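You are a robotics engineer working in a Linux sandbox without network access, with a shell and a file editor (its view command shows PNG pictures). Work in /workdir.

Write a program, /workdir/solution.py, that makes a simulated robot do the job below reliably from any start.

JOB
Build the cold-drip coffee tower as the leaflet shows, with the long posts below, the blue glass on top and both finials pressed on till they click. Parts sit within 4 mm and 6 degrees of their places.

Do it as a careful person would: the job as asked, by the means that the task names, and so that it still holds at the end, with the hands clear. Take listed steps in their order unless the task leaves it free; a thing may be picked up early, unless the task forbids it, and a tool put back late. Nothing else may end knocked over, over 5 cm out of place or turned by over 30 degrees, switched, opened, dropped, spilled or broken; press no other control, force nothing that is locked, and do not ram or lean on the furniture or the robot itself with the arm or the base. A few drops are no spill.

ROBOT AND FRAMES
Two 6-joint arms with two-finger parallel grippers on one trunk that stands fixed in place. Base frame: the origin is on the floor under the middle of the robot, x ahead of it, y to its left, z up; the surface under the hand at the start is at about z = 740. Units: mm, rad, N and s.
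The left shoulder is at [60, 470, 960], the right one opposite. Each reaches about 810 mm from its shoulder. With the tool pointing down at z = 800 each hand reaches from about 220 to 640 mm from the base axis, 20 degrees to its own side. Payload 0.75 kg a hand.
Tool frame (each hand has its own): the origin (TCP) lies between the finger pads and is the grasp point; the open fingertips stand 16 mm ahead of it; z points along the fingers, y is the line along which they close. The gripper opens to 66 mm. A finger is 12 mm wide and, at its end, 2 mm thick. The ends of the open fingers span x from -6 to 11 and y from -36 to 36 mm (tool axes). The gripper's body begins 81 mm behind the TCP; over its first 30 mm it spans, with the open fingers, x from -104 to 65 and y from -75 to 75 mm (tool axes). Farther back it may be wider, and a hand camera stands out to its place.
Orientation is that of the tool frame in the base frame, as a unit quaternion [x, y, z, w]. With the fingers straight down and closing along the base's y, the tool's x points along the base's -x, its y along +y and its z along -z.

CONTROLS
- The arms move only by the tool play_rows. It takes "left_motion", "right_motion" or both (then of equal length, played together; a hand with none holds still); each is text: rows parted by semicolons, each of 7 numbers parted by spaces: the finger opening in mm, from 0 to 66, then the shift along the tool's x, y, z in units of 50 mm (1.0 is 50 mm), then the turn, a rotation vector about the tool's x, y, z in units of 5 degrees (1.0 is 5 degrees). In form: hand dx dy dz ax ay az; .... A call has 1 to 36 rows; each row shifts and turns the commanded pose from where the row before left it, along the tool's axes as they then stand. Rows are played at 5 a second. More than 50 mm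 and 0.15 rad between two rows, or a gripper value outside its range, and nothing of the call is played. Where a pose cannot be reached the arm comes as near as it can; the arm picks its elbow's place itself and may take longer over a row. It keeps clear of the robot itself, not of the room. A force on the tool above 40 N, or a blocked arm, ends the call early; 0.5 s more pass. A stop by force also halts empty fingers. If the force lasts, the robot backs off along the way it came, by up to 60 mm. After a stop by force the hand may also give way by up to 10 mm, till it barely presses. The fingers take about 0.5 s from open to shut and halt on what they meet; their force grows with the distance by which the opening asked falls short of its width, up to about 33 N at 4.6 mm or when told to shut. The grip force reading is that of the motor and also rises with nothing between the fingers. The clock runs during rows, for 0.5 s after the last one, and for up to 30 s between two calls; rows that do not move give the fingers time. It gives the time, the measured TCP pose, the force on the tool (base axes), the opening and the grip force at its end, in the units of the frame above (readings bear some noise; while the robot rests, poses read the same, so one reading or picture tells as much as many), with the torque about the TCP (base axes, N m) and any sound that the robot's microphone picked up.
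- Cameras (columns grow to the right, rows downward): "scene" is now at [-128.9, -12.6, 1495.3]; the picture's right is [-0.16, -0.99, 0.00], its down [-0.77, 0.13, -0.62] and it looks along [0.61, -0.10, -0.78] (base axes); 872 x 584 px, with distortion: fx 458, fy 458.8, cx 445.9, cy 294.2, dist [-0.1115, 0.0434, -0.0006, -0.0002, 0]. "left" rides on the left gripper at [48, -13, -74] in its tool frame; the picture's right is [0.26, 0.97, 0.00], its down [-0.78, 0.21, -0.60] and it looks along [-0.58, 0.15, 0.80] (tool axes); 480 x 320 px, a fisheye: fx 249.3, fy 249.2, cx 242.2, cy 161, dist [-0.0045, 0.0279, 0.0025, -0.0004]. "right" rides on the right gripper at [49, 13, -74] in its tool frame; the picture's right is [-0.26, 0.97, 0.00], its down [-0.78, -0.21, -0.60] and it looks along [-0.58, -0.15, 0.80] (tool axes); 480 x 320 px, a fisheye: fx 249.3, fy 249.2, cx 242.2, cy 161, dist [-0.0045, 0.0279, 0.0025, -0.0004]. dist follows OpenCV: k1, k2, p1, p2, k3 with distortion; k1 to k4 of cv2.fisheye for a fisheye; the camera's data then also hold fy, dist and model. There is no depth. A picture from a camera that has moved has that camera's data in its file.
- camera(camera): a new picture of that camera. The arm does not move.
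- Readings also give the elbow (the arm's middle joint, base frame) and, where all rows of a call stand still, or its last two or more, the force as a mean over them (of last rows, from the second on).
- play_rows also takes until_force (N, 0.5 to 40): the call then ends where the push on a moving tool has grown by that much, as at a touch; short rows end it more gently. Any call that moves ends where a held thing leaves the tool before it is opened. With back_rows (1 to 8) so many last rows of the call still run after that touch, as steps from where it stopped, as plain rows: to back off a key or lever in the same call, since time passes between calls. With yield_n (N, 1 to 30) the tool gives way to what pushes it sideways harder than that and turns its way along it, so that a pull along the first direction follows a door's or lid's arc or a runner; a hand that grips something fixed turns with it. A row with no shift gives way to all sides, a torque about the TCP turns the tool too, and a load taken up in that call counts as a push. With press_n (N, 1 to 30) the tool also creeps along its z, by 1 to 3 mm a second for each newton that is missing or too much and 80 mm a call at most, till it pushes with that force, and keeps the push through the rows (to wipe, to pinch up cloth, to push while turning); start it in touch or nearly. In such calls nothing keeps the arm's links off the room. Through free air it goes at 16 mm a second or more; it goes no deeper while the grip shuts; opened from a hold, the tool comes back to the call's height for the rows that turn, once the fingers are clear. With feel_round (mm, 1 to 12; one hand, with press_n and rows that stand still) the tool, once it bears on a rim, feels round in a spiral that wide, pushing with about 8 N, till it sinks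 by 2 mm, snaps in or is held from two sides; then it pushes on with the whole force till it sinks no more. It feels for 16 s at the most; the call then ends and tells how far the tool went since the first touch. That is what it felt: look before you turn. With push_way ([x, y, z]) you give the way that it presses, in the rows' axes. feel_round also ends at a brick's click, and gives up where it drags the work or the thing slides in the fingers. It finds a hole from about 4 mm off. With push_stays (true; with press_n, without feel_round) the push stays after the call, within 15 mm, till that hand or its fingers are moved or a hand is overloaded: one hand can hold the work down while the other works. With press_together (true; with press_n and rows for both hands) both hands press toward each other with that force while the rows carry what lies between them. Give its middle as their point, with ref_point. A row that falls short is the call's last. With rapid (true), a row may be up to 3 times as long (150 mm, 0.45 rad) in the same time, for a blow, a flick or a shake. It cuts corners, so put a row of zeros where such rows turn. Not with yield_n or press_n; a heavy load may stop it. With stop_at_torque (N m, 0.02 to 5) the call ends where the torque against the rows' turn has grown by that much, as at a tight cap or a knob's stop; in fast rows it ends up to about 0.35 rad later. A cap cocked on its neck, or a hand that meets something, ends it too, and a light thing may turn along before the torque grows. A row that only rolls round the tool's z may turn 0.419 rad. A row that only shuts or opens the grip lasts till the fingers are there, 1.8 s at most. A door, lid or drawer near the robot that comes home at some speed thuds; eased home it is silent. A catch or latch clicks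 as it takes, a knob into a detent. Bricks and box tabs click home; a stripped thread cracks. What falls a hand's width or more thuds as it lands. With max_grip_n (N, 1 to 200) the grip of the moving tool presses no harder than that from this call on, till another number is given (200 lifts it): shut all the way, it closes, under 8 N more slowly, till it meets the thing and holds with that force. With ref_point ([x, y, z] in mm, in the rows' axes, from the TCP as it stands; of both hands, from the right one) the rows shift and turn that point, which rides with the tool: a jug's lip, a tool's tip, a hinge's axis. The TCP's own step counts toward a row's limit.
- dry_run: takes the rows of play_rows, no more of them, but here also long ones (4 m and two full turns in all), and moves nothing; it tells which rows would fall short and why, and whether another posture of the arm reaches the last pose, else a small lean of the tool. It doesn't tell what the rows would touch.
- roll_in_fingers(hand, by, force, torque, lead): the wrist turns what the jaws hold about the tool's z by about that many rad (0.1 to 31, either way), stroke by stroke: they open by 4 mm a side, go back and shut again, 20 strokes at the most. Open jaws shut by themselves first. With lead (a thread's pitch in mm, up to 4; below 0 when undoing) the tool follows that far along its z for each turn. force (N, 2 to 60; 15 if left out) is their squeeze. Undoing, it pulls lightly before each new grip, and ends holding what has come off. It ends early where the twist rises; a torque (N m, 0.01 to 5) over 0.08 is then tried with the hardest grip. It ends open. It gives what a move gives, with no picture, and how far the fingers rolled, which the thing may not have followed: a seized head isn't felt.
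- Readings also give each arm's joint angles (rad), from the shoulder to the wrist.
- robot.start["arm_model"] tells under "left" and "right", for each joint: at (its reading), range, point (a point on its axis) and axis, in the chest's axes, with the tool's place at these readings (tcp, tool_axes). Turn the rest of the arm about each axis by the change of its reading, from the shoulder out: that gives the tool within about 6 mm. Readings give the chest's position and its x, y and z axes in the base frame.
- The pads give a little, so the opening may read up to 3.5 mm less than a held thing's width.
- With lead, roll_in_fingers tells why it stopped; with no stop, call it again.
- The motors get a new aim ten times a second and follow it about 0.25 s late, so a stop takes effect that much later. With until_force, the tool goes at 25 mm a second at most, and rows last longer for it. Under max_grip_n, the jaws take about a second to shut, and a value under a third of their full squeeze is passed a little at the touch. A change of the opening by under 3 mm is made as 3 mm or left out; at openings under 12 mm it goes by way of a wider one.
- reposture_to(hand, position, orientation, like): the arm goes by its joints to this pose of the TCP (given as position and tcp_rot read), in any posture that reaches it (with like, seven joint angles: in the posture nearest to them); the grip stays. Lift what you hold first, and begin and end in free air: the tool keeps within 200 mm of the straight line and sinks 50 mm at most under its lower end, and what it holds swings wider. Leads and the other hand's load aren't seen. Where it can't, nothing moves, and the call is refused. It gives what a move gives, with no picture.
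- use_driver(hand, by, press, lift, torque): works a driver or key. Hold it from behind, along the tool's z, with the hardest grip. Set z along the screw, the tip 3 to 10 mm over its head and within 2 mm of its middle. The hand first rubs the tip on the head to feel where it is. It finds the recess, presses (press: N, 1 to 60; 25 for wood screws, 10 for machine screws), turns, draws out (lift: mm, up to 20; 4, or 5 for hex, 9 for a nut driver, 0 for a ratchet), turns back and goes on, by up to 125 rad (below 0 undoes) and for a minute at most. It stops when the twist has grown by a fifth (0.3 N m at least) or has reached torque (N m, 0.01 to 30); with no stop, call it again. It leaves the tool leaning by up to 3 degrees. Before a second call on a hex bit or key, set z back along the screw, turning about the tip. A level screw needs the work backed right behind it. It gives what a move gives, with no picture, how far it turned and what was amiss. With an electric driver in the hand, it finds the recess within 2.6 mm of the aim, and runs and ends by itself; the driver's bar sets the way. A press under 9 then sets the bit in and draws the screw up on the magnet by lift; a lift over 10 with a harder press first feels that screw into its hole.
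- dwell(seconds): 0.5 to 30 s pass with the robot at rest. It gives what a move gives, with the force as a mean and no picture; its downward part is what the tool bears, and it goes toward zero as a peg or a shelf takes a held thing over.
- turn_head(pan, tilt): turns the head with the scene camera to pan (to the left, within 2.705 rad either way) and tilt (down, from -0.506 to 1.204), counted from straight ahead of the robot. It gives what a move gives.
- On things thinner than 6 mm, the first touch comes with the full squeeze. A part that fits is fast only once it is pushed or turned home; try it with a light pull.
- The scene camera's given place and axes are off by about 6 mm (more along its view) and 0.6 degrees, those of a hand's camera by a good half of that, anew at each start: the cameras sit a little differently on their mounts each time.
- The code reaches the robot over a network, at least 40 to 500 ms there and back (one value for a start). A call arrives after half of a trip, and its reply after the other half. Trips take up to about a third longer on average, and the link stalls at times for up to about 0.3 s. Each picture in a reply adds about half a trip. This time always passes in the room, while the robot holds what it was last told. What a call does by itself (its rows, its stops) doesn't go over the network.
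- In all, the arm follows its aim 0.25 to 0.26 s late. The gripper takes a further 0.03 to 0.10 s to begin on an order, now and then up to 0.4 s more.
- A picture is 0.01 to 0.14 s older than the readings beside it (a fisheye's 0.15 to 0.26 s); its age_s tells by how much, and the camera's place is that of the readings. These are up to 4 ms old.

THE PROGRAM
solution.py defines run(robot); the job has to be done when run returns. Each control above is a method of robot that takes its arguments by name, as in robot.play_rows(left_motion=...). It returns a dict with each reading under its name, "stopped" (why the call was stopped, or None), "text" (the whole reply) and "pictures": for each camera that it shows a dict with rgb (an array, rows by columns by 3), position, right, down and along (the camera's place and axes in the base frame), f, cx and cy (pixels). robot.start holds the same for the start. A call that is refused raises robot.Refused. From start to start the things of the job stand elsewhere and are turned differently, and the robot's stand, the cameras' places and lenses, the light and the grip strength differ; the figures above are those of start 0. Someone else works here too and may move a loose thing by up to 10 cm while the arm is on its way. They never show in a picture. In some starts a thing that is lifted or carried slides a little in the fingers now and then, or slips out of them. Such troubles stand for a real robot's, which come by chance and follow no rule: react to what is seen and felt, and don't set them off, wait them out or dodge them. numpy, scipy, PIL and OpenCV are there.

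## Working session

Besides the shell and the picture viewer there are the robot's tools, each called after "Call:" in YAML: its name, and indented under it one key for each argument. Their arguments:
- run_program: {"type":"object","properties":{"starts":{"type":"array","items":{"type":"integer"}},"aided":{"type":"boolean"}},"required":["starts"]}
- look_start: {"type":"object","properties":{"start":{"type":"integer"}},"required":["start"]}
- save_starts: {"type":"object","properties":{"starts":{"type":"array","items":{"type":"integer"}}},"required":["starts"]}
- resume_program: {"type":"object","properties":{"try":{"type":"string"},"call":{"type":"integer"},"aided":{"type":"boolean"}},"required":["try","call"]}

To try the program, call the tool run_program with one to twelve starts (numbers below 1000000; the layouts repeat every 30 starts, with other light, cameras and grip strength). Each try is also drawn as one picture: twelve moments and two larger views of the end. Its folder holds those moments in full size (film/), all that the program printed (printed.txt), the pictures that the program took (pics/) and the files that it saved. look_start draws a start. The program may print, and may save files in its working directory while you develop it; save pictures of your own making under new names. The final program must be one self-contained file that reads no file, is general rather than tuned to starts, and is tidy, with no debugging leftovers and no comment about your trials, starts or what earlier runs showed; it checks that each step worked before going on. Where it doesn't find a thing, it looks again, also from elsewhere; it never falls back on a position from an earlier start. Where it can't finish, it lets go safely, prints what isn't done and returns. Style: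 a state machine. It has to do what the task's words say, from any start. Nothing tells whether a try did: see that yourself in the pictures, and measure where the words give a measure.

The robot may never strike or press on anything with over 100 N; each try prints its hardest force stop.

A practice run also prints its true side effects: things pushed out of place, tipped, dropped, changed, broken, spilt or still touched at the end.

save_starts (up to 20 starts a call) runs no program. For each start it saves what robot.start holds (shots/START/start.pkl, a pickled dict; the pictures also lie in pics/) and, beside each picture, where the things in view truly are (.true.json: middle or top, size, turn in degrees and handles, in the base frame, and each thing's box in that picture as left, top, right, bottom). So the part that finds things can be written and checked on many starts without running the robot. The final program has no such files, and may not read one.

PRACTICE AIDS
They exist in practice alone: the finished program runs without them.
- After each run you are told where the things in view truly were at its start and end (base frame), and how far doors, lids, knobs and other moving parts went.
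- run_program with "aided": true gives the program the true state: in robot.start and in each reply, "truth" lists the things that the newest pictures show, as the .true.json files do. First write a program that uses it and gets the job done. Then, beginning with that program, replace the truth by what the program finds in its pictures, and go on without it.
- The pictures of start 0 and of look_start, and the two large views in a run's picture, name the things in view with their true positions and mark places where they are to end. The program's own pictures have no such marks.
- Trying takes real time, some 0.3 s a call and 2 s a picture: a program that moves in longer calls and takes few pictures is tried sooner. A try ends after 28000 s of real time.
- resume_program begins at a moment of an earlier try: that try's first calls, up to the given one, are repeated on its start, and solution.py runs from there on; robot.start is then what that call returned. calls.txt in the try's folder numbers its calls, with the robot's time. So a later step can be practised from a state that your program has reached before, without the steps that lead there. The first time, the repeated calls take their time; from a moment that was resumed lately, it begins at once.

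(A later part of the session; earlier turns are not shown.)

View /workdir/pics/a.png

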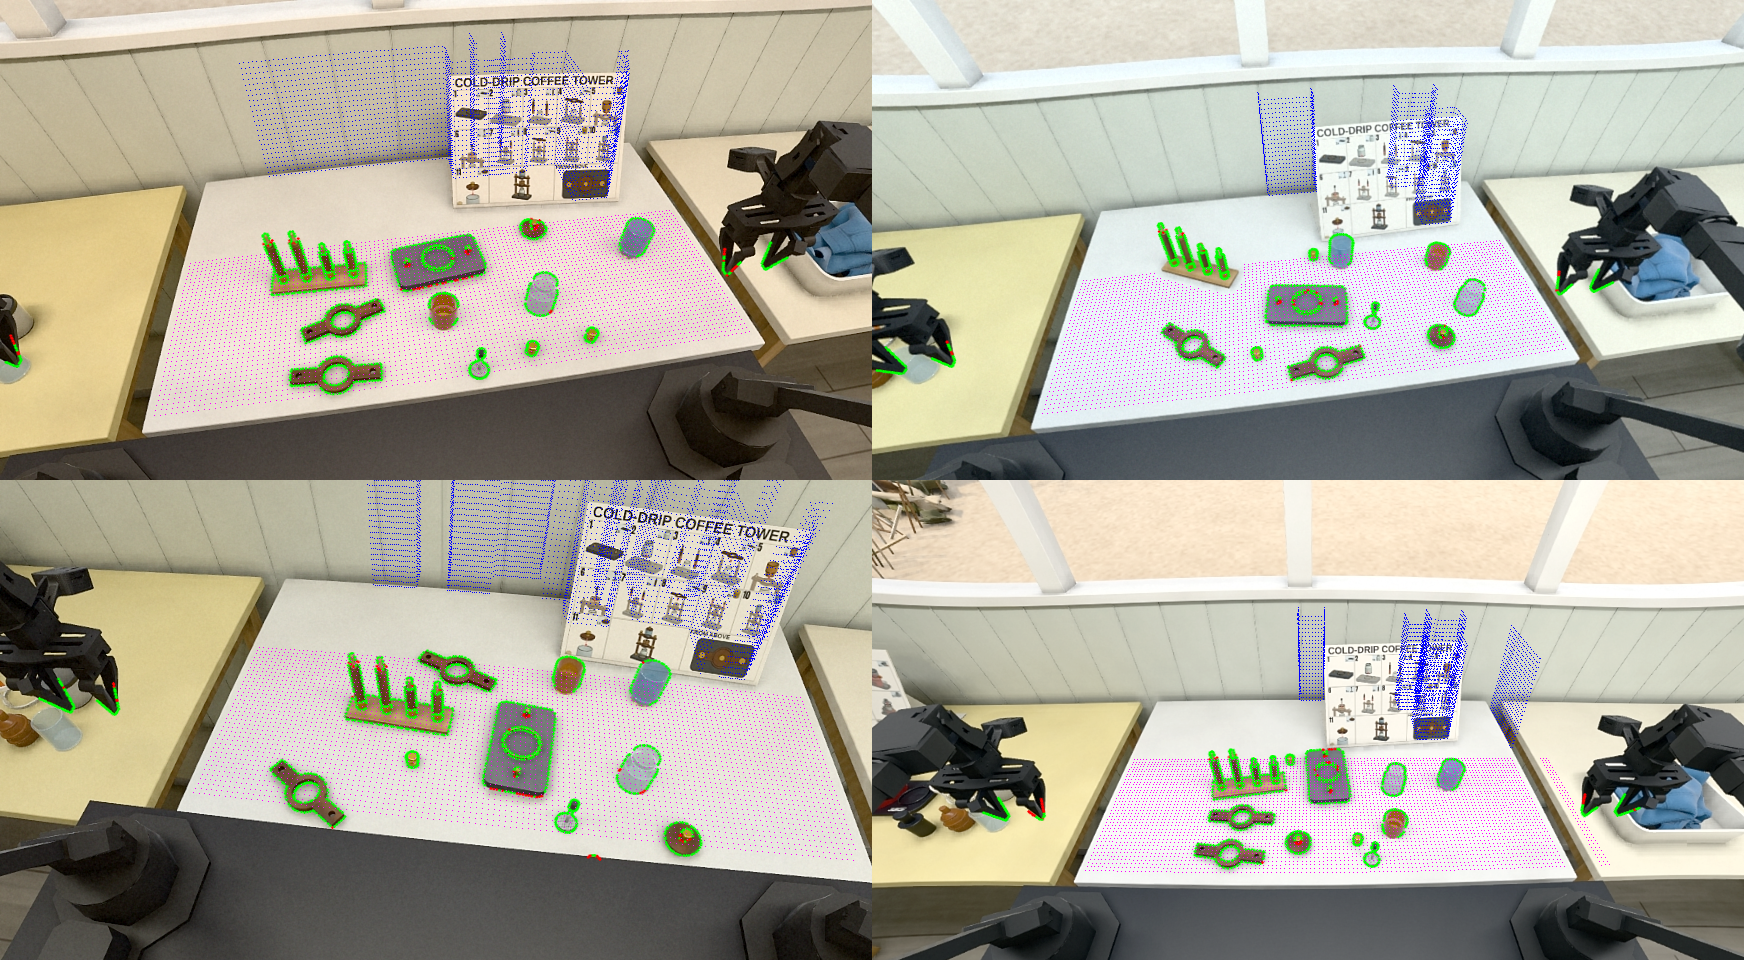

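```bash
cd /workdir; ls -la . src dev; wc -l src/*; cat src/10_math.py src/20_shapes.py
```

```text
.:
total 52
drwxr-xr-x  8 agent agent 4096 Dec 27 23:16 .
drwxr-xr-x 22 root  root  4096 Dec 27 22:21 ..
drwxr-xr-x  2 agent agent 4096 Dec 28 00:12 dev
-rwxr-xr-x  1 agent agent   59 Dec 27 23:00 mk.sh
-rw-r--r--  1 agent agent  717 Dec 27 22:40 mont.py
drwxr-xr-x  2 agent agent 4096 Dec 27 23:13 pics
drwxr-xr-x 16 agent agent 4096 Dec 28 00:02 runs
drwxr-xr-x 32 agent agent 4096 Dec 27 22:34 shots
-rw-r--r--  1 agent agent 6624 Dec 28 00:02 solution.py
drwxr-xr-x  2 agent agent 4096 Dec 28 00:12 src
drwxr-xr-x  3 agent agent 4096 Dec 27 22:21 start0
-rw-r--r--  1 agent agent  776 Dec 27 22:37 tab.py

dev:
total 135156
drwxr-xr-x 2 agent agent      4096 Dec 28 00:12 .
drwxr-xr-x 8 agent agent      4096 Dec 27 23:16 ..
-rw-r--r-- 1 agent agent 106915874 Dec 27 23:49 ba.pkl
-rw-r--r-- 1 agent agent      7243 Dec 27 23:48 ba.py
-rw-r--r-- 1 agent agent    179373 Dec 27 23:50 cal.pkl
-rw-r--r-- 1 agent agent       371 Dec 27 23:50 cal.py
-rw-r--r-- 1 agent agent      2256 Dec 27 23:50 cal2.py
-rw-r--r-- 1 agent agent      1010 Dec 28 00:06 common.py
-rw-r--r-- 1 agent agent      1854 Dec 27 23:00 e1.py
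-rw-r--r-- 1 agent agent      1718 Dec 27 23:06 e2.py
-rw-r--r-- 1 agent agent      1602 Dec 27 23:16 e3.py
-rw-r--r-- 1 agent agent      1026 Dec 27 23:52 e4.py
-rw-r--r-- 1 agent agent      1300 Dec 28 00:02 e5.py
-rw-r--r-- 1 agent agent  29503653 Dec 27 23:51 fing.pkl
-rw-r--r-- 1 agent agent      1465 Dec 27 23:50 fing.py
-rw-r--r-- 1 agent agent      3330 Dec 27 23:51 fing2.py
-rw-r--r-- 1 agent agent      1787 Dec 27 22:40 head0.py
-rw-r--r-- 1 agent agent      3943 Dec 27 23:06 head1.py
-rw-r--r-- 1 agent agent      1381 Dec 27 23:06 kin.py
-rw-r--r-- 1 agent agent      1363 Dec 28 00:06 lib.py
-rw-r--r-- 1 agent agent      3766 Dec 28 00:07 pal.py
-rw-r--r-- 1 agent agent   1684096 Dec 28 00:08 pal0.npy
-rw-r--r-- 1 agent agent      1960 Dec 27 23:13 rect.py
-rw-r--r-- 1 agent agent       674 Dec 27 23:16 t1.py
-rw-r--r-- 1 agent agent      1256 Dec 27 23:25 t2.py
-rw-r--r-- 1 agent agent       822 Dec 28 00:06 t3.py
-rw-r--r-- 1 agent agent      1488 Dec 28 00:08 t4.py
-rw-r--r-- 1 agent agent       632 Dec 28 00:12 t5.py

src:
total 88
drwxr-xr-x 2 agent agent  4096 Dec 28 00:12 .
drwxr-xr-x 8 agent agent  4096 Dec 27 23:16 ..
-rw-r--r-- 1 agent agent  2699 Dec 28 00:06 10_math.py
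-rw-r--r-- 1 agent agent  7018 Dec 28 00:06 20_shapes.py
-rw-r--r-- 1 agent agent  3871 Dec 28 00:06 25_parts.py
-rw-r--r-- 1 agent agent  2066 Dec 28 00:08 28_palette.py
-rw-r--r-- 1 agent agent  9511 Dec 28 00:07 30_view.py
-rw-r--r-- 1 agent agent  9864 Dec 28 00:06 40_bodies.py
-rw-r--r-- 1 agent agent 11803 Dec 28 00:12 45_world.py
-rw-r--r-- 1 agent agent 14096 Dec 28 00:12 50_plan.py
-rw-r--r-- 1 agent agent  4248 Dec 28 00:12 55_drive.py
   96 src/10_math.py
  123 src/20_shapes.py
   67 src/25_parts.py
   26 src/28_palette.py
  172 src/30_view.py
  231 src/40_bodies.py
  207 src/45_world.py
  260 src/50_plan.py
   87 src/55_drive.py
 1269 total
import cv2
import numpy as np
from scipy.linalg import block_diag
from scipy.spatial import ConvexHull, cKDTree
from scipy.spatial.transform import Rotation

# ---------------------------------------------------------------- frames

UP = np.array([0.0, 0.0, 1.0])
TABLE = 740.0


def unit(v):
    return v / np.maximum(np.linalg.norm(v, axis=-1, keepdims=True), 1e-12)


def length(v):
    return float(np.linalg.norm(v))


def wrap(angle):
    return (angle + np.pi) % (2 * np.pi) - np.pi


def turn(vector):
    """Rotation matrix of a rotation vector."""
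    return cv2.Rodrigues(np.asarray(vector, float))[0]


def turn_vector(matrix):
    return Rotation.from_matrix(matrix).as_rotvec()


def about_y(angle):
    c, s = np.cos(angle), np.sin(angle)
    return np.array([[c, 0, s], [0, 1, 0], [-s, 0, c]])


def about_z(angle):
    c, s = np.cos(angle), np.sin(angle)
    return np.array([[c, -s, 0], [s, c, 0], [0, 0, 1]])


def cross_matrix(v):
    return np.array([[0, -v[2], v[1]], [v[2], 0, -v[0]], [-v[1], v[0], 0]])


def lever(origin, axes=np.eye(3)):
    """Maps a small shift and turn, given along these axes about this origin, to one about the outer origin."""
    return np.block([[axes, cross_matrix(origin) @ axes], [np.zeros((3, 3)), axes]])


def heading(yaw, pitch):
    """Tool axes with the fingers raised by pitch from straight down, towards the bearing yaw."""
    return about_z(yaw) @ about_y(np.pi - pitch)


class Pose:
    """A rigid placement: position p and rotation matrix R."""

    def __init__(self, p=(0, 0, 0), R=None):
        self.p = np.array(p, float)
        self.R = np.eye(3) if R is None else np.array(R, float)

    def __mul__(self, other):
        return Pose(self.R @ other.p + self.p, self.R @ other.R)

    def inverse(self):
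        return Pose(-self.R.T @ self.p, self.R.T)

    def out(self, points):
        """Points given in this frame, in the outer frame."""
        return np.asarray(points, float) @ self.R.T + self.p

    def into(self, points):
        """Points given in the outer frame, in this frame."""
        return (np.asarray(points, float) - self.p) @ self.R

    def shifted(self, shift):
        return Pose(self.p + shift, self.R)

    def nudged(self, twist):
        """Shifted by twist[:3] and turned about its own origin by twist[3:], in the outer axes."""
        return Pose(self.p + twist[:3], turn(twist[3:]) @ self.R)

    def twist_to(self, other):
        return np.r_[other.p - self.p, turn_vector(other.R @ self.R.T)]

    @property
    def yaw(self):
        return float(np.arctan2(self.R[1, 0], self.R[0, 0]))

    @property
    def lean(self):
        return float(np.arccos(np.clip(self.R[2, 2], -1, 1)))


# ---------------------------------------------------------------- shapes

TOP, IRON, BRASS, WALNUT, BEECH, AMBER, BLUE, CLEAR, BLACK, STEEL, OTHER, UNSEEN = range(12)


class Shape:
    """A part as turned profiles and convex blocks, with the lines that can show as its outline.

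    A profile is (x, y, [(radius, height, stuff of the band up to the next point), ...]);
    a block is (corner points, stuff).
    """

    def __init__(self, profiles=(), blocks=(), spacing=2.0):
        self.bands = np.array([(x, y, a[0], a[1], b[0], b[1] + 0.01 * (a[1] == b[1]), a[2])
                               for x, y, points in profiles
                               for a, b in zip(points, points[1:])]).reshape(-1, 7)
        self.blocks = []
        points, tangents, skin = [], [], []
        for x, y, r0, z0, r1, z1, _ in self.bands:
            for t in np.linspace(0, 1, 2 + int(np.hypot(r1 - r0, z1 - z0) / 6)):
                r = r0 + t * (r1 - r0)
                a = np.linspace(0, 2 * np.pi, 1 + int(r), endpoint=False)
                skin.append(np.c_[x + r * np.cos(a), y + r * np.sin(a), z0 + t * (z1 - z0) + 0 * a])
        for x, y, profile in profiles:
            for r, z, _ in profile:
                if r > 0:
                    a = np.linspace(0, 2 * np.pi, max(24, int(2 * np.pi * r / spacing)), endpoint=False)
                    points.append(np.c_[x + r * np.cos(a), y + r * np.sin(a), z + 0 * a])
                    tangents.append(np.c_[-np.sin(a), np.cos(a), 0 * a] * (a[1] * r))
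        for corners, stuff in blocks:
            hull = ConvexHull(np.array(corners, float))
            self.blocks.append((np.unique(hull.equations.round(6), axis=0), stuff))
            for a, b, c in hull.points[hull.simplices]:
                count = 1 + int(max(length(b - a), length(c - a), length(c - b)) / 6)
                u, v = np.array(np.triu_indices(count + 1))[:, :, None] / count
                skin.append(a + u * (b - a) + (1 - v) * (c - a))
            for i, j in zip(*np.nonzero(hull.neighbors > np.arange(len(hull.simplices))[:, None])):
                if hull.equations[i, :3] @ hull.equations[hull.neighbors[i, j], :3] < 0.9995:
                    a, b = hull.points[np.delete(hull.simplices[i], j)]
                    count = max(1, int(length(b - a) / spacing))
                    points.append(a + (b - a) * (np.arange(count)[:, None] + 0.5) / count)
                    tangents.append(np.tile((b - a) / count, (count, 1)))
        self.points, self.tangents = np.vstack(points), np.vstack(tangents)
        skin = np.vstack(skin)
        self.skin = skin[np.unique(np.rint(skin / 5), axis=0, return_index=True)[1]]
        self.stuffs = sorted({int(kind) for kind in self.bands[:, 6]} | {kind for _, kind in self.blocks})
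        self.low, self.high = self.points.min(0), self.points.max(0)
        self.middle = (self.low + self.high) / 2
        self.reach = float(np.linalg.norm(self.points - self.middle, axis=1).max()) + 1
        self.spacing = spacing

    def cast(self, origin, rays):
        """Distance to the first hit of each unit ray, and the stuff there."""
        depth, stuff = np.full(len(rays), np.inf), np.full(len(rays), OTHER)
        to_middle = self.middle - origin
        near = np.flatnonzero(to_middle @ to_middle - np.maximum(rays @ to_middle, 0) ** 2 < self.reach ** 2)
        if not len(near):
            return depth, stuff
        d = rays[near]
        hits, stuffs = [], []
        with np.errstate(all="ignore"):
            if len(self.bands):
                x, y, r0, z0, r1, z1, kind = self.bands.T
                slope = (r1 - r0) / (z1 - z0)
                ox, oy, radius = origin[0] - x, origin[1] - y, r0 + slope * (origin[2] - z0)
                a = (d[:, :2] ** 2).sum(1)[:, None] - (d[:, 2:] * slope) ** 2
                b = d[:, :1] * ox + d[:, 1:2] * oy - d[:, 2:] * slope * radius
                root = np.sqrt(b * b - a * (ox * ox + oy * oy - radius * radius))
                for t in ((-b - root) / a, (-b + root) / a):
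                    z = origin[2] + t * d[:, 2:]
                    hits.append(np.where((t > 0) & ((z - z0) * (z - z1) <= 0), t, np.inf))
                    stuffs.append(kind)
            for planes, kind in self.blocks:
                rate = d @ planes[:, :3].T
                t = -(planes[:, :3] @ origin + planes[:, 3]) / rate
                enter = np.where(rate < 0, t, -np.inf).max(1)
                leave = np.where(rate >= 0, t, np.inf).min(1)
                hits.append(np.where((enter < leave) & (enter > 0), enter, np.inf)[:, None])
                stuffs.append([kind])
        hits = np.hstack(hits)
        depth[near] = hits.min(1)
        stuff[near] = np.where(np.isfinite(depth[near]), np.concatenate(stuffs)[hits.argmin(1)], OTHER)
        return depth, stuff

    def outline(self, eye):
        """Points where, seen from the eye, the part ends or one stuff meets another.

        Gives the points, their tangents (as long as the piece of line that each stands for),
        the outward directions across the line of sight, and the stuff inside.
        """
        points, tangents = [self.points], [self.tangents]
        for x, y, r0, z0, r1, z1, _ in self.bands:
            slope, away = (r1 - r0) / (z1 - z0), np.hypot(eye[0] - x, eye[1] - y)
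            cosine = (r0 + slope * (eye[2] - z0)) / max(away, 1e-6)
            if abs(cosine) < 1 and abs(z1 - z0) > 1:
                count = max(1, int(np.hypot(r1 - r0, z1 - z0) / self.spacing))
                for side in (-1, 1):
                    a = np.arctan2(eye[1] - y, eye[0] - x) + side * np.arccos(cosine)
                    line = np.array([(r1 - r0) * np.cos(a), (r1 - r0) * np.sin(a), z1 - z0]) / count
                    start = np.array([x + r0 * np.cos(a), y + r0 * np.sin(a), z0])
                    points.append(start + line * (np.arange(count)[:, None] + 0.5))
                    tangents.append(np.tile(line, (count, 1)))
        points, tangents = np.vstack(points), np.vstack(tangents)
        sight = points - eye
        far = np.linalg.norm(sight, axis=1)
        across = unit(np.cross(tangents, sight))
        depth, stuff = self.cast(eye, unit(np.vstack([sight - 0.04 * across, sight + 0.04 * across])))
        depth, stuff = depth.reshape(2, -1), stuff.reshape(2, -1)
        flip = depth[1] < depth[0]
        inside = np.where(flip, stuff[1], stuff[0])
        keep = ((stuff[0] != stuff[1]) & (stuff != UNSEEN).all(0)
                & (np.abs(depth.min(0) - far) < 2.5) & (depth.max(0) > far - 0.5))
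        across[flip] *= -1
        return points[keep], tangents[keep], across[keep], inside[keep]


def slab(half_x, half_y, z0, z1, corner=0.0, x=0.0):
    """Corner points of a plate with rounded corners."""
    arc = np.linspace(0, np.pi / 2, 6 if corner else 1)
    return [(x + sx * (half_x - corner + corner * np.cos(a)), sy * (half_y - corner + corner * np.sin(a)), z)
            for sx in (-1, 1) for sy in (-1, 1) for a in arc for z in (z0, z1)]
```

```bash
cd /workdir; cat src/25_parts.py; head -c 2500 src/28_palette.py; echo; cat src/30_view.py
```

```text
SPAN = 68.0          # from the tower's axis to a post's
PLATE = 20.5         # top of the base plate
PIN = 17.2           # length of a pin of the base
BRIDGE = 12.0        # thickness of a bridge
TENON = 23.2         # length of a post's tenon
FOOT = 20.6          # length of a glass's foot, which hangs through the bridge
RACK = 9.7           # top of the peg board
PEGS = (-75.0, -25.0, 25.0, 75.0)


def post(height, x=0.0, z=0.0):
    shoulder = height - TENON
    return x, 0, [(r, z + h, stuff) for r, h, stuff in (
        (0, 0, BRASS), (9.6, 0, BRASS), (9.6, 21.8, BRASS), (9.55, 21.8, WALNUT), (9.55, shoulder, WALNUT),
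        (4.9, shoulder, BEECH), (4.9, height - 1.4, BEECH), (3.5, height, BEECH), (0, height, BEECH))]


def glass(radius, height, stuff):
    return 0, 0, [(0, 0, BRASS), (19.3, 0, BRASS), (20.8, 1.5, BRASS), (20.8, 3, stuff), (20.8, FOOT, stuff),
                  (radius, FOOT, stuff), (radius, height, stuff), (radius - 3, height, stuff),
                  (radius - 3, FOOT + 3, stuff), (0, FOOT + 3, stuff)]


def pin(x, z, height, stuff):
    return x, 0, [(4.75, z, stuff), (4.75, z + height - 1, stuff), (3.75, z + height, stuff), (0, z + height, stuff)]


def finger(side):
    tip = [(x, y, 15.2) for x in (-1.45, 8.3) for y in (0.1, 1.8)]
    waist = [(-16.2, 4.25, -25), (16.4, 3.8, -25), (-16.2, 10.95, -25), (16.4, 19.5, -25)]
    root = [(-26, y, -39) for y in (7, 18)] + [(x, y, -80) for x in (-30, 22) for y in (8.5, 29)]
    knuckle = [(17.6 + 10.8 * np.cos(a), y, -50.3 + 10.8 * np.sin(a)) for a in np.arange(8) * np.pi / 4
               for y in (6.5, 27)]
    blocks = [(tip + waist, BLACK), (waist + root, UNSEEN), (knuckle, UNSEEN)]
    return Shape(blocks=[(np.array(corners) * (1, side, 1), stuff) for corners, stuff in blocks], spacing=1.5)


BOARD = [(slab(99.8, 29.7, 0, RACK), BEECH)]
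SHAPES = {
    "base": Shape([pin(-SPAN, PLATE, PIN, BRASS), pin(SPAN, PLATE, PIN, BRASS),
                   (0, 0, [(r, PLATE + z, BRASS) for r, z in (
                       (34.55, 0), (34.55, 5.7), (33.55, 6.7), (32.85, 6.7), (31.85, 5.7), (31.85, 0))])],
                  [(slab(94.9, 54.95, 3.2, PLATE - 1.6, 15.3) + slab(93.3, 53.35, 3.2, PLATE, 13.7)[1::2], IRON)],
                  spacing=2.5),
    "board": Shape([pin(x, RACK, 14, BEECH) for x in PEGS], BOARD, spacing=4),
    "full board": Shape([post(height, x, RACK) for height, x in zip((135, 135, 95, 95), PEGS)], BOARD, spacing=4),
    "long post": Shape([post(135)]),
    "short post": Shape([post(95)]),
    "bridge": Shape([(0, 0, [(r, z, WALNUT) for r, z in (
                        (23.8, 0), (35.55, 0), (35.55, BRIDGE), (23.8, BRIDGE), (23.8, 0))])],
                    [(slab(25.9, 13.9, 0, BRIDGE, x=x), WALNUT) for x in (-56.9, 56.9)], spacing=2.5),
    "carafe": Shape([(0, 0, [(r, z, CLEAR) for r, z in (
                        (0, 0), (26.5, 0), (28.45, 2), (28.45, 48.7), (21.9, 65.1), (22.85, 76), (0, 76))])],
                    spacing=2.5),
    "amber glass": Shape([glass(27.5, 58, AMBER)]),
    "blue glass": Shape([glass(28.95, 80, BLUE)]),
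    "filter": Shape([(0, 0, [(0, 0, STEEL), (17.6, 0, STEEL), (17.6, 3.2, STEEL), (2.9, 3.2, STEEL), (2.9, 53.9, BLACK),
                             (6.7, 53.9, BLACK), (6.7, 67, BLACK), (5.7, 68, BLACK), (0, 68, BLACK)])], spacing=1.5),
    "finial": Shape([(0, 0, [(r, z, BRASS) for r, z in (
                        (0, 0), (9.65, 0), (9.65, 12), (10.55, 17.9), (10.55, 21.7), (8.65, 24), (0, 24))])],
                    spacing=1.5),
    "lid": Shape([(0, 0, [(0, 0, WALNUT), (26, 0, WALNUT), (26, 7.9, WALNUT), (29.7, 7.9, WALNUT), (29.7, 11.5, WALNUT),
                          (6.5, 11.5, BRASS), (6.5, 22.9, BRASS), (8.6, 22.9, BRASS), (8.6, 29.5, BRASS),
                          (7.1, 30, BRASS), (0, 30, BRASS)])]),
}
FINGERS = {side: finger(side) for side in (-1, 1)}

# Colour clusters of each stuff: share, mean and the lower triangle of the covariance's root.
PALETTE = (
    (TOP, 0.89, (0.019, -0.001, -0.003), (0.071, -0.001, 0.012, -0.003, 0.002, 0.014)),
    (TOP, 0.11, (-0.206, 0.004, 0.006), (0.133, -0.003, 0.016, -0.006, 0.010, 0.019)),
    (IRON, 0.10, (-1.410, -0.058, -0.037), (0.313, 0.023, 0.067, 0.012, 0.053, 0.049)),
    (IRON, 0.90, (-0.830, -0.047, -0.073), (0.109, 0.002, 0.021, 0.002, 0.005, 0.020)),
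    (BRASS, 0.29, (-1.435, 0.397, 1.846), (0.133, -0.021, 0.025, -0.233, -0.038, 0.193)),
    (BRASS, 0.39, (-0.931, 0.218, 1.142), (0.210, -0.025, 0.023, -0.252, 0.142, 0.218)),
    (BRASS, 0.32, (-0.793, 0.210, 1.347), (0.328, -0.027, 0.024, -0.447, 0.059, 0.127)),
    (WALNUT, 0.45, (-1.589, 0.428, 0.789), (0.233, -0.031, 0.032, -0.151, 0.067, 0.168)),
    (WALNUT, 0.55, (-1.135, 0.324, 0.330), (0.207, -0.030, 0.048, -0.055, 0.071, 0.065)),
    (BEECH, 0.83, (-0.652, 0.231, 0.458), (0.143, -0.014, 0.022, -0.056, 0.037, 0.044)),
    (BEECH, 0.17, (-1.018, 0.279, 0.657), (0.196, -0.022, 0.028, -0.095, 0.083, 0.083)),
    (AMBER, 0.28, (-0.681, 0.233, 0.192), (0.195, -0.066, 0.037, -0.071, 0.041, 0.036)),
    (AMBER, 0.51, (-1.013, 0.388, 0.506), (0.115, -0.029, 0.035, -0.081, 0.055, 0.092)),
    (AMBER, 0.20, (-1.262, 0.447, 1.369), (0.234, -0.036, 0.046, -0.444, -0.098, 0.206)),
    (BLUE, 0.20, (-0.659, -0.246, -0.121), (0.073, 0.017, 0.062, 0.003, 0.048, 0.038)),
    (BLUE, 0.80, (-0.563, -0.267, -0.192), (0.126, 0.050, 0.056, 0.027, 0.018, 0.024)),
    (CLEAR, 0.45, (-0.245, -0.104, -0.019), (0.091, 0.011, 0.020, -0.001, 0.003, 0.016)),
    (CLEAR, 0.55, (-0.319, -0.130, -0.028), (0.071, 0.002, 0.020, -0.002, 0.003, 0.019)),
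    (BLACK, 0.72, (-1.730, 0.003, 0.061), (0.295, -0.008, 0.074, -0.032, 0.071, 0.072)),
    (BLACK, 0.28, (-2.390, 0.050, 0.253), (0.412, 0.005, 0.113, 0.078, 0.117, 0.157)),
    (STEEL, 0.83, (-0.318, -0.019, -0.029), (0.116, 0.000, 0.014, -0.001, 0.005, 0.019)),
    (STEEL, 0.17, (-0.565, -0.022, -0.028), (0.173, 0.002, 0.016, -0.003, 0.006, 0.021)),
)


# ---------------------------------------------------------------- pictures

def colour_features(rgb):
    """Brightness and two hue ratios, as logarithms, of colours given relative to the table's white."""
    r, g, b = np.moveaxis(np.log(np.maximum(rgb, 0) + 0.04), -1, 0)
    return np.stack([(r + g + b) / 3, r - g, g - b], -1)


def stuff_odds(rgb):
    """For each colour the probability of each stuff."""
    features = colour_features(rgb).astype(np.float32)
    odds = np.zeros(features.shape[:-1] + (OTHER + 1,), np.float32)
    for stuff, share, mean, triangle in PALETTE:
        root = np.zeros((3, 3), np.float32)
        root[np.tril_indices(3)] = triangle
        z = (features - np.float32(mean)) @ np.linalg.inv(root).T
        odds[..., stuff] += share / np.linalg.det(root) * (1 + (z * z).sum(-1) / 8) ** -5.5
    odds[..., OTHER] += 1.5
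    return odds / odds.sum(-1, keepdims=True)


class View:
    """One picture with its lens and the pose that the robot gave for it."""

    def __init__(self, picture):
        self.rgb = np.asarray(picture["rgb"], np.float32)
        self.size = np.array(self.rgb.shape[1::-1])
        self.focal = np.array([picture["f"], picture.get("fy", picture["f"])])
        self.centre = np.array([picture["cx"], picture["cy"]])
        self.dist = np.r_[picture.get("dist", []), np.zeros(5)]
        self.fisheye = picture.get("model") == "fisheye"
        u, _, v = np.linalg.svd(np.array([picture["right"], picture["down"], picture["along"]], float).T)
        self.given = Pose(picture["position"], u @ v)
        self.pose = self.given
        self.white = None
        self.odds = None

    def pixels(self, points):
        """Where points of the base frame show; far outside the picture if they lie behind the lens."""
        x, y, z = np.moveaxis(self.pose.into(points), -1, 0)
        k = self.dist
        if self.fisheye:
            radius = np.maximum(np.hypot(x, y), 1e-9)
            angle = np.minimum(np.arctan2(radius, z), 1.5)
            a2 = angle * angle
            scale = angle * (1 + a2 * (k[0] + a2 * (k[1] + a2 * (k[2] + a2 * k[3])))) / radius
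            x, y = x * scale, y * scale
        else:
            z = np.maximum(z, 1e-3)
            x, y = np.clip(x / z, -3, 3), np.clip(y / z, -3, 3)
            r2 = x * x + y * y
            scale = 1 + r2 * (k[0] + r2 * (k[1] + r2 * k[4]))
            x, y = (x * scale + 2 * k[2] * x * y + k[3] * (r2 + 2 * x * x),
                    y * scale + k[2] * (r2 + 2 * y * y) + 2 * k[3] * x * y)
        return np.stack([x, y], -1) * self.focal + self.centre

    def shows(self, pixels, margin=3):
        return ((pixels >= margin) & (pixels <= self.size - 1 - margin)).all(-1)

    def sample(self, image, pixels):
        flat = pixels.reshape(-1, 2).astype(np.float32)
        padded = np.resize(flat, (len(flat) // 512 + 1, 512, 2))
        values = cv2.remap(image, padded, None, cv2.INTER_LINEAR, borderMode=cv2.BORDER_REPLICATE)
        return values.reshape(-1, *image.shape[2:])[:len(flat)].reshape(pixels.shape[:-1] + image.shape[2:])

    def balance(self, fallback):
        """Takes the table's colour as white, and works out what stuff each pixel may show."""
        grid = np.stack(np.meshgrid(np.arange(240, 720, 12.0), np.arange(-500, 400, 12.0), [TABLE]), -1).reshape(-1, 3)
        pixels = self.pixels(grid)
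        colours = self.sample(self.rgb, pixels[self.shows(pixels)]) if self.shows(pixels).any() else np.zeros((0, 3))
        bright = colours.min(1)
        self.white = fallback
        if len(colours) > 100 and np.percentile(bright, 80) > 110:
            level = np.percentile(bright, 80)
            self.white = np.median(colours[(bright > 0.88 * level) & (bright < 1.08 * level)], 0)
        self.odds = stuff_odds(self.rgb / self.white)

    def chance(self, pixels, stuff):
        """Probability of the given stuff at the given pixels."""
        x, y = np.moveaxis(np.clip(np.rint(pixels), 0, self.size - 1).astype(int), -1, 0)
        return self.odds[y, x, stuff]


DECK_FRONT, DECK_TOP = 170.0, 833.0      # the robot's own deck, which carries the arms


def cast_all(bodies, eye, rays):
    """First hit of each ray among (shape, pose) pairs: depth, stuff and the body's number."""
    depth, stuff, owner = np.full(len(rays), np.inf), np.full(len(rays), OTHER), np.full(len(rays), -1)
    for number, (shape, pose) in enumerate(bodies):
        d, s = shape.cast(pose.into(eye), rays @ pose.R)
        nearer = d < depth
        depth[nearer], stuff[nearer], owner[nearer] = d[nearer], s[nearer], number
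    return depth, stuff, owner


def screened(eye, points, balls):
    """Which points the robot's deck or one of the balls hides from the eye."""
    sight = points - eye
    far = np.linalg.norm(sight, axis=1)[:, None]
    along = sight / far @ (balls[:, :3] - eye).T
    miss = ((balls[:, :3] - eye) ** 2).sum(1) - along ** 2
    hidden = ((miss < balls[:, 3] ** 2) & (along > 0) & (along < far)).any(1)
    if eye[0] < DECK_FRONT:
        hidden |= eye[2] + sight[:, 2] * (DECK_FRONT + 4 - eye[0]) / np.maximum(sight[:, 0], 1e-6) < DECK_TOP
    return hidden


class Outlines:
    """The outline points that the wanted bodies should show in a view, about one in every few pixels."""

    def __init__(self, view, bodies, wanted, balls, step=3.0):
        eye, found = view.pose.p, []
        for number in wanted:
            shape, pose = bodies[number]
            middle = pose.out(shape.middle)
            spread = view.focal[0] * shape.reach / max(length(middle - eye) - shape.reach, 1)
            if not view.shows(view.pixels(middle), -2 * spread):
                continue
            points, tangents, across, inside = shape.outline(pose.into(eye))
            world, tangents = pose.out(points), tangents @ pose.R.T
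            pixels = view.pixels(world)
            pieces = np.linalg.norm(view.pixels(world + tangents) - pixels, axis=1)
            marks = np.floor(np.cumsum(np.minimum(pieces, step)) / np.clip(pieces.sum() / 60, step / 2, step))
            keep = (np.diff(marks, prepend=0) > 0) & view.shows(pixels, 4) & ~screened(eye, world, balls)
            found.append((np.full(keep.sum(), number), world[keep], tangents[keep], (across @ pose.R.T)[keep],
                          inside[keep]))
        empty = (np.zeros(0, int), *np.zeros((3, 0, 3)), np.zeros(0, int))
        owner, world, tangents, across, inside = (np.concatenate(c) for c in zip(empty, *found))
        sight = world - eye
        far = np.linalg.norm(sight, axis=1)
        pixel = (far / view.focal[0])[:, None] * across
        rays = np.vstack([sight + k * pixel for k in (-1.2, -0.2, 0.2, 1.5, 3.5)])
        depth, stuff, hit = (a.reshape(5, -1) for a in cast_all(bodies, eye, unit(rays)))
        keep = ((hit[1] == owner) & (stuff[0] == inside) & (stuff[1] == inside) & (stuff[2] != inside)
                & (stuff[3] != inside) & (stuff[2] == stuff[3]) & (depth[2] > far - 4)
                & ~((stuff[4] == UNSEEN) | ((stuff[4] == BLACK) & (depth[4] < far - 4))))
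        self.owner, self.world, self.inside = owner[keep], world[keep], inside[keep]
        self.trust = np.where(world[:, 2] < TABLE + 4, 0.15, np.where(depth[2] - far < 4, 0.5, 1.0))[keep]
        self.pixels = view.pixels(self.world)
        along = unit(view.pixels(self.world + 0.1 * unit(tangents[keep])) - self.pixels)
        normal = along[:, ::-1] * (1, -1)
        outward = view.pixels(self.world + 0.1 * across[keep]) - self.pixels
        self.normal = normal * np.sign((normal * outward).sum(1))[:, None]
        rates = (view.pixels(self.world[:, None] + 0.05 * np.eye(3)) - self.pixels[:, None]).transpose(0, 2, 1) / 0.05
        self.rates = np.concatenate([rates, np.cross(self.world[:, None], rates)], 2)

    def match(self, view, chosen, shifts, blur):
        """For each set of pixel shifts of the chosen points, how much more their stuff shows inside than outside."""
        steps = (1.5 + blur * (np.arange(len(chosen)) * 0.618 % 1))[:, None] * self.normal[chosen]
        pixels, stuff = self.pixels[chosen] + shifts, self.inside[chosen]
        return (view.chance(pixels - steps, stuff) - view.chance(pixels + steps, stuff)).mean(-1)

    def search(self, view, reach):
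        """Looks along each point's normal for its edge: the offset in pixels and a quality from 0 to 1."""
        steps = np.arange(-2 * int(reach + 4), 2 * int(reach + 4) + 1) / 2
        line = self.pixels[:, None] + steps[:, None] * self.normal[:, None]
        side = self.normal[:, None, ::-1] * (1, -1)
        colour = sum(view.sample(view.rgb, line + k * side) for k in (-1, 0, 1)) / (3 * view.white)
        own = view.chance(line, self.inside[:, None])
        slope = np.linalg.norm(colour[:, 9:-5] - colour[:, 5:-9], axis=2)
        inner = np.maximum(own[:, 2:-12], own[:, 4:-10])
        outer = np.minimum(own[:, 10:-4], own[:, 12:-2])
        peak = (slope >= np.roll(slope, 1, 1)) & (slope > np.roll(slope, -1, 1))
        offsets = steps[7:-7]
        quality = peak * np.tanh(slope / 0.1) ** 2 * np.sqrt(inner) * (1 - 0.85 * outer) * (np.abs(offsets) <= reach)
        best = (quality * np.exp(-0.5 * (offsets / reach) ** 2)).argmax(1)
        rows = np.arange(len(best))
        left, top, right = (slope[rows, np.clip(best + k, 0, len(offsets) - 1)] for k in (-2, 0, 2))
        fine = np.clip(0.5 * (left - right) / np.minimum(left - 2 * top + right, -1e-6), -0.5, 0.5)
        return offsets[best] + fine, quality[rows, best]
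```

```bash
cd /workdir; cat src/40_bodies.py
```

```text
# ---------------------------------------------------------------- what is believed about arms, cameras and parts

class Belief:
    """One Gaussian over the errors of the arms, the cameras and the parts' poses; each owns a slot of it."""

    def __init__(self):
        self.mean, self.cov = np.zeros(0), np.zeros((0, 0))

    def slot(self, sigmas):
        first = len(self.mean)
        self.mean = np.r_[self.mean, np.zeros(len(sigmas))]
        self.cov = block_diag(self.cov, np.diag(np.square(sigmas)))
        return slice(first, len(self.mean))

    def forget(self, slot):
        self.mean[slot] = self.cov[slot] = self.cov[:, slot] = 0

    def loosen(self, slot, sigmas, axes=None):
        root = np.diag(sigmas) if axes is None else axes * sigmas
        self.cov[slot, slot] += root @ root.T

    def columns(self, slot, block):
        matrix = np.zeros((6, len(self.mean)))
        matrix[:, slot] = block
        return matrix


class Part:
    """A part whose pose is kept relative to its carrier: another part, an arm, or nothing (the table)."""

    def __init__(self, kind, belief):
        self.kind, self.shape, self.belief = kind, SHAPES[kind], belief
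        self.slot = belief.slot(np.zeros(6))
        self.anchor = self.carrier = None

    @property
    def known(self):
        return self.anchor is not None

    @property
    def local(self):
        return self.anchor.nudged(self.belief.mean[self.slot])

    @property
    def pose(self):
        return self.carrier.pose * self.local if self.carrier else self.local

    def put(self, pose, sigmas, carrier=None):
        self.carrier = carrier
        self.anchor = carrier.pose.inverse() * pose if carrier else pose
        self.belief.forget(self.slot)
        self.loosen(sigmas)

    def loosen(self, sigmas):
        """Allows for a shift and turn along the carrier's axes; a held part turns about the pads."""
        pivot = PAD - self.local.p if isinstance(self.carrier, Arm) else np.zeros(3)
        self.belief.loosen(self.slot, sigmas, lever(pivot))

    def motion(self):
        """How the part moves with each number of the belief."""
        if not self.carrier:
            return self.belief.columns(self.slot, lever(self.pose.p))
        return self.carrier.motion() + self.belief.columns(self.slot, lever(self.pose.p, self.carrier.pose.R))


class Finger:
    kind = "finger"

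    def __init__(self, arm, side):
        self.arm, self.side, self.shape, self.slot = arm, side, FINGERS[side], None

    @property
    def pose(self):
        return self.arm.pose * Pose((0, self.side * self.arm.opening / 2 + self.arm.pad[1], 0))

    def motion(self):
        return self.arm.motion() + self.arm.belief.columns(self.arm.jaw, np.r_[self.arm.pose.R[:, 1], 0, 0, 0][:, None])


class HeadCamera:
    name = "scene"

    def __init__(self, belief):
        self.belief = belief
        self.slot = belief.slot([4, 4, 7, 0.008, 0.008, 0.008])
        self.given = self.white = None

    def register(self, view):
        self.given = view.given

    @property
    def pose(self):
        return self.given * Pose().nudged(self.belief.mean[self.slot])

    def motion(self):
        return self.belief.columns(self.slot, lever(self.pose.p, self.given.R))


class HandCamera:
    def __init__(self, arm, picture):
        self.arm, self.name, self.belief, self.slot = arm, arm.name, arm.belief, arm.slot
        self.mount = arm.ideal(arm.q)[0].inverse() * View(picture).given
        self.error = self.belief.slot([3.2, 3.2, 3.2, 0.005, 0.005, 0.005])
        self.white = None

    def register(self, view):
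        """Follows the joints' creep since the last reading, which the picture's own pose tells."""
        tool, points, axes = self.arm.ideal(self.arm.q)
        scale = np.array([1, 1, 1, 500, 500, 500])
        rates = np.c_[np.cross(axes, tool.p - points), axes].T * scale[:, None]
        twist = tool.twist_to(view.given * self.mount.inverse()) * scale
        self.arm.q = self.arm.q + np.linalg.solve(rates.T @ rates + 900 * np.eye(6), rates.T @ twist)

    @property
    def local(self):
        return self.mount.nudged(self.belief.mean[self.error])

    @property
    def pose(self):
        return self.arm.pose * self.local

    def motion(self):
        return self.arm.motion() + self.belief.columns(self.error, lever(self.pose.p, self.arm.pose.R))


PAD = np.array([2.5, 0.0, 6.0])       # middle of the pads in the tool frame
WIDE = 66.0
UPPER_ARM = np.array([59.55, 0.0, 300.0])
FOREARM, HAND = 300.0, 199.7
LIMITS = np.array([[-3.0, -1.75, 0.5, -3.0, -1.75, -3.0], [3.0, 1.17, 2.9, 3.0, 2.1, 3.0]])
SLOP = np.full(6, 0.0007)

# Balls that cover the hand (x, y, z, radius in the tool frame), and a finger from its pad outward.
HAND_BALLS = np.array([(0, 0, -122, 38), (0, 0, -160, 36), (0, 0, -200, 44), (-87, 0, -122, 33), (-50, 0, -135, 24),
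                       (55, 13, -84, 14), (38, 13, -92, 12)]
                      + [(x, y, -92, 20) for x in (-12, 19) for y in (-60, -30, 0, 30, 60)], float)
FINGER_BALLS = np.array([(3.4, 1, 11, 5), (2.5, 4, 1, 8.5), (1, 7, -12, 12.5), (6, 13, -30, 14), (-10, 10, -30, 12),
                         (15, 16, -50, 16), (-12, 15, -52, 18), (0, 18, -70, 22)], float)
LINK_RADII = np.array([50, 40, 38, 42, 55, 42, 36, 40, 46], float)


class Arm:
    """An arm's joints as read, and the model that tells where its hand truly is."""

    def __init__(self, name, belief, start):
        self.name, self.belief = name, belief
        self.side = -1 if name == "left" else 1
        self.shoulder = np.array([60.0, -470.0 * self.side, 960.0])
        self.stand = belief.slot([2.5, 2.5, 2, 0.004, 0.004, 0.003])
        self.offsets = belief.slot([0.012, 0.009, 0.009, 0.035, 0.022, 0.03])
        self.slop = belief.slot(SLOP)
        self.slot = slice(self.stand.start, self.slop.stop)
        self.jaw = belief.slot([0.7])
        self.q = self.opening = self.squeeze = self.read_pose = None
        self.read(start)
        self.fingers = [Finger(self, side) for side in (-1, 1)]
        self.camera = HandCamera(self, start["pictures"][name])
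        self.held = None

    def read(self, reply):
        self.q = np.delete(np.array(reply[self.name + "_joint angles"], float), 2)
        self.opening = float(reply[self.name + "_gripper_width"])
        self.squeeze = float(reply[self.name + "_grip_force"])
        self.read_pose = Pose(reply[self.name + "_position"],
                              Rotation.from_quat(reply[self.name + "_tcp_rot"]).as_matrix())

    def ideal(self, q):
        """The tool's pose in a faultless arm, with a point on each joint's axis and that axis."""
        s = self.side
        upper = about_z(s * q[0]) @ about_y(q[1])
        fore = upper @ about_y(q[2])
        wrist = fore @ about_z(s * q[3]) @ about_y(q[4])
        elbow = self.shoulder + upper @ UPPER_ARM
        centre = elbow + FOREARM * fore[:, 2]
        return (Pose(centre + HAND * wrist[:, 2], wrist @ about_z(s * q[5])),
                np.array([self.shoulder, self.shoulder, elbow, centre, centre, centre]),
                np.array([s * UP, upper[:, 1], upper[:, 1], s * fore[:, 2], wrist[:, 1], s * wrist[:, 2]]))

    def errors(self):
        mean = self.belief.mean
        stand = Pose(self.shoulder).nudged(mean[self.stand]) * Pose(-self.shoulder)
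        return stand, mean[self.offsets] + mean[self.slop]

    def tool(self, q):
        stand, offsets = self.errors()
        return stand * self.ideal(q + offsets)[0]

    def joints(self, pose, near=None):
        """The readings at which the tool truly has this pose, or None if it is out of reach."""
        stand, offsets = self.errors()
        pose = stand.inverse() * pose
        x, y, z = pose.p - HAND * pose.R[:, 2] - self.shoulder
        far, upper = length((x, y, z)), length(UPPER_ARM)
        if not 50 < far < upper + FOREARM:
            return None
        crook, bearing = np.arctan2(UPPER_ARM[0], UPPER_ARM[2]), np.arctan2(y, x)
        lift = np.arctan2(np.hypot(x, y), z) - np.arccos((far ** 2 + upper ** 2 - FOREARM ** 2) / (2 * far * upper))
        bend = np.arccos((far ** 2 - upper ** 2 - FOREARM ** 2) / (2 * upper * FOREARM))
        m = (about_z(bearing) @ about_y(lift + bend)).T @ pose.R
        wrist = np.array([self.side * np.arctan2(m[1, 2], m[0, 2]), np.arccos(np.clip(m[2, 2], -1, 1)),
                          self.side * np.arctan2(m[2, 1], -m[2, 0])])
        if abs(wrap(wrist[0] - (0 if near is None else near[3]))) > np.pi / 2:
            wrist = wrap(wrist * (1, -1, 1) + (np.pi, 0, np.pi))
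        q = np.r_[self.side * bearing, lift - crook, bend + crook, wrist] - offsets
        return q if (LIMITS[0] < q).all() and (q < LIMITS[1]).all() else None

    @property
    def pose(self):
        return self.tool(self.q)

    @property
    def pad(self):
        return PAD + (0, self.belief.mean[self.jaw][0], 0)

    def bearing(self, point):
        return float(np.arctan2(point[1] - self.shoulder[1], point[0] - self.shoulder[0]))

    def motion(self):
        _, points, axes = self.ideal(self.q + self.errors()[1])
        turns = np.c_[np.cross(points, axes), axes].T
        return self.belief.columns(self.slot, np.c_[lever(self.shoulder), turns, turns])

    def balls(self, q, opening):
        """Balls (x, y, z, radius) that cover the links, then the hand, then the fingers."""
        stand, offsets = self.errors()
        tool, points, _ = self.ideal(q + offsets)
        links = np.vstack([np.linspace(points[1], points[2], 5), np.linspace(points[2], points[3], 6)[1:-1]])
        local = np.vstack([HAND_BALLS * (1, self.side, 1, 1)]
                          + [(FINGER_BALLS + (0, opening / 2, 0, 0)) * (1, side, 1, 1) for side in (-1, 1)])
        return np.c_[stand.out(np.vstack([links, tool.out(local[:, :3])])), np.r_[LINK_RADII, local[:, 3]]]
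```

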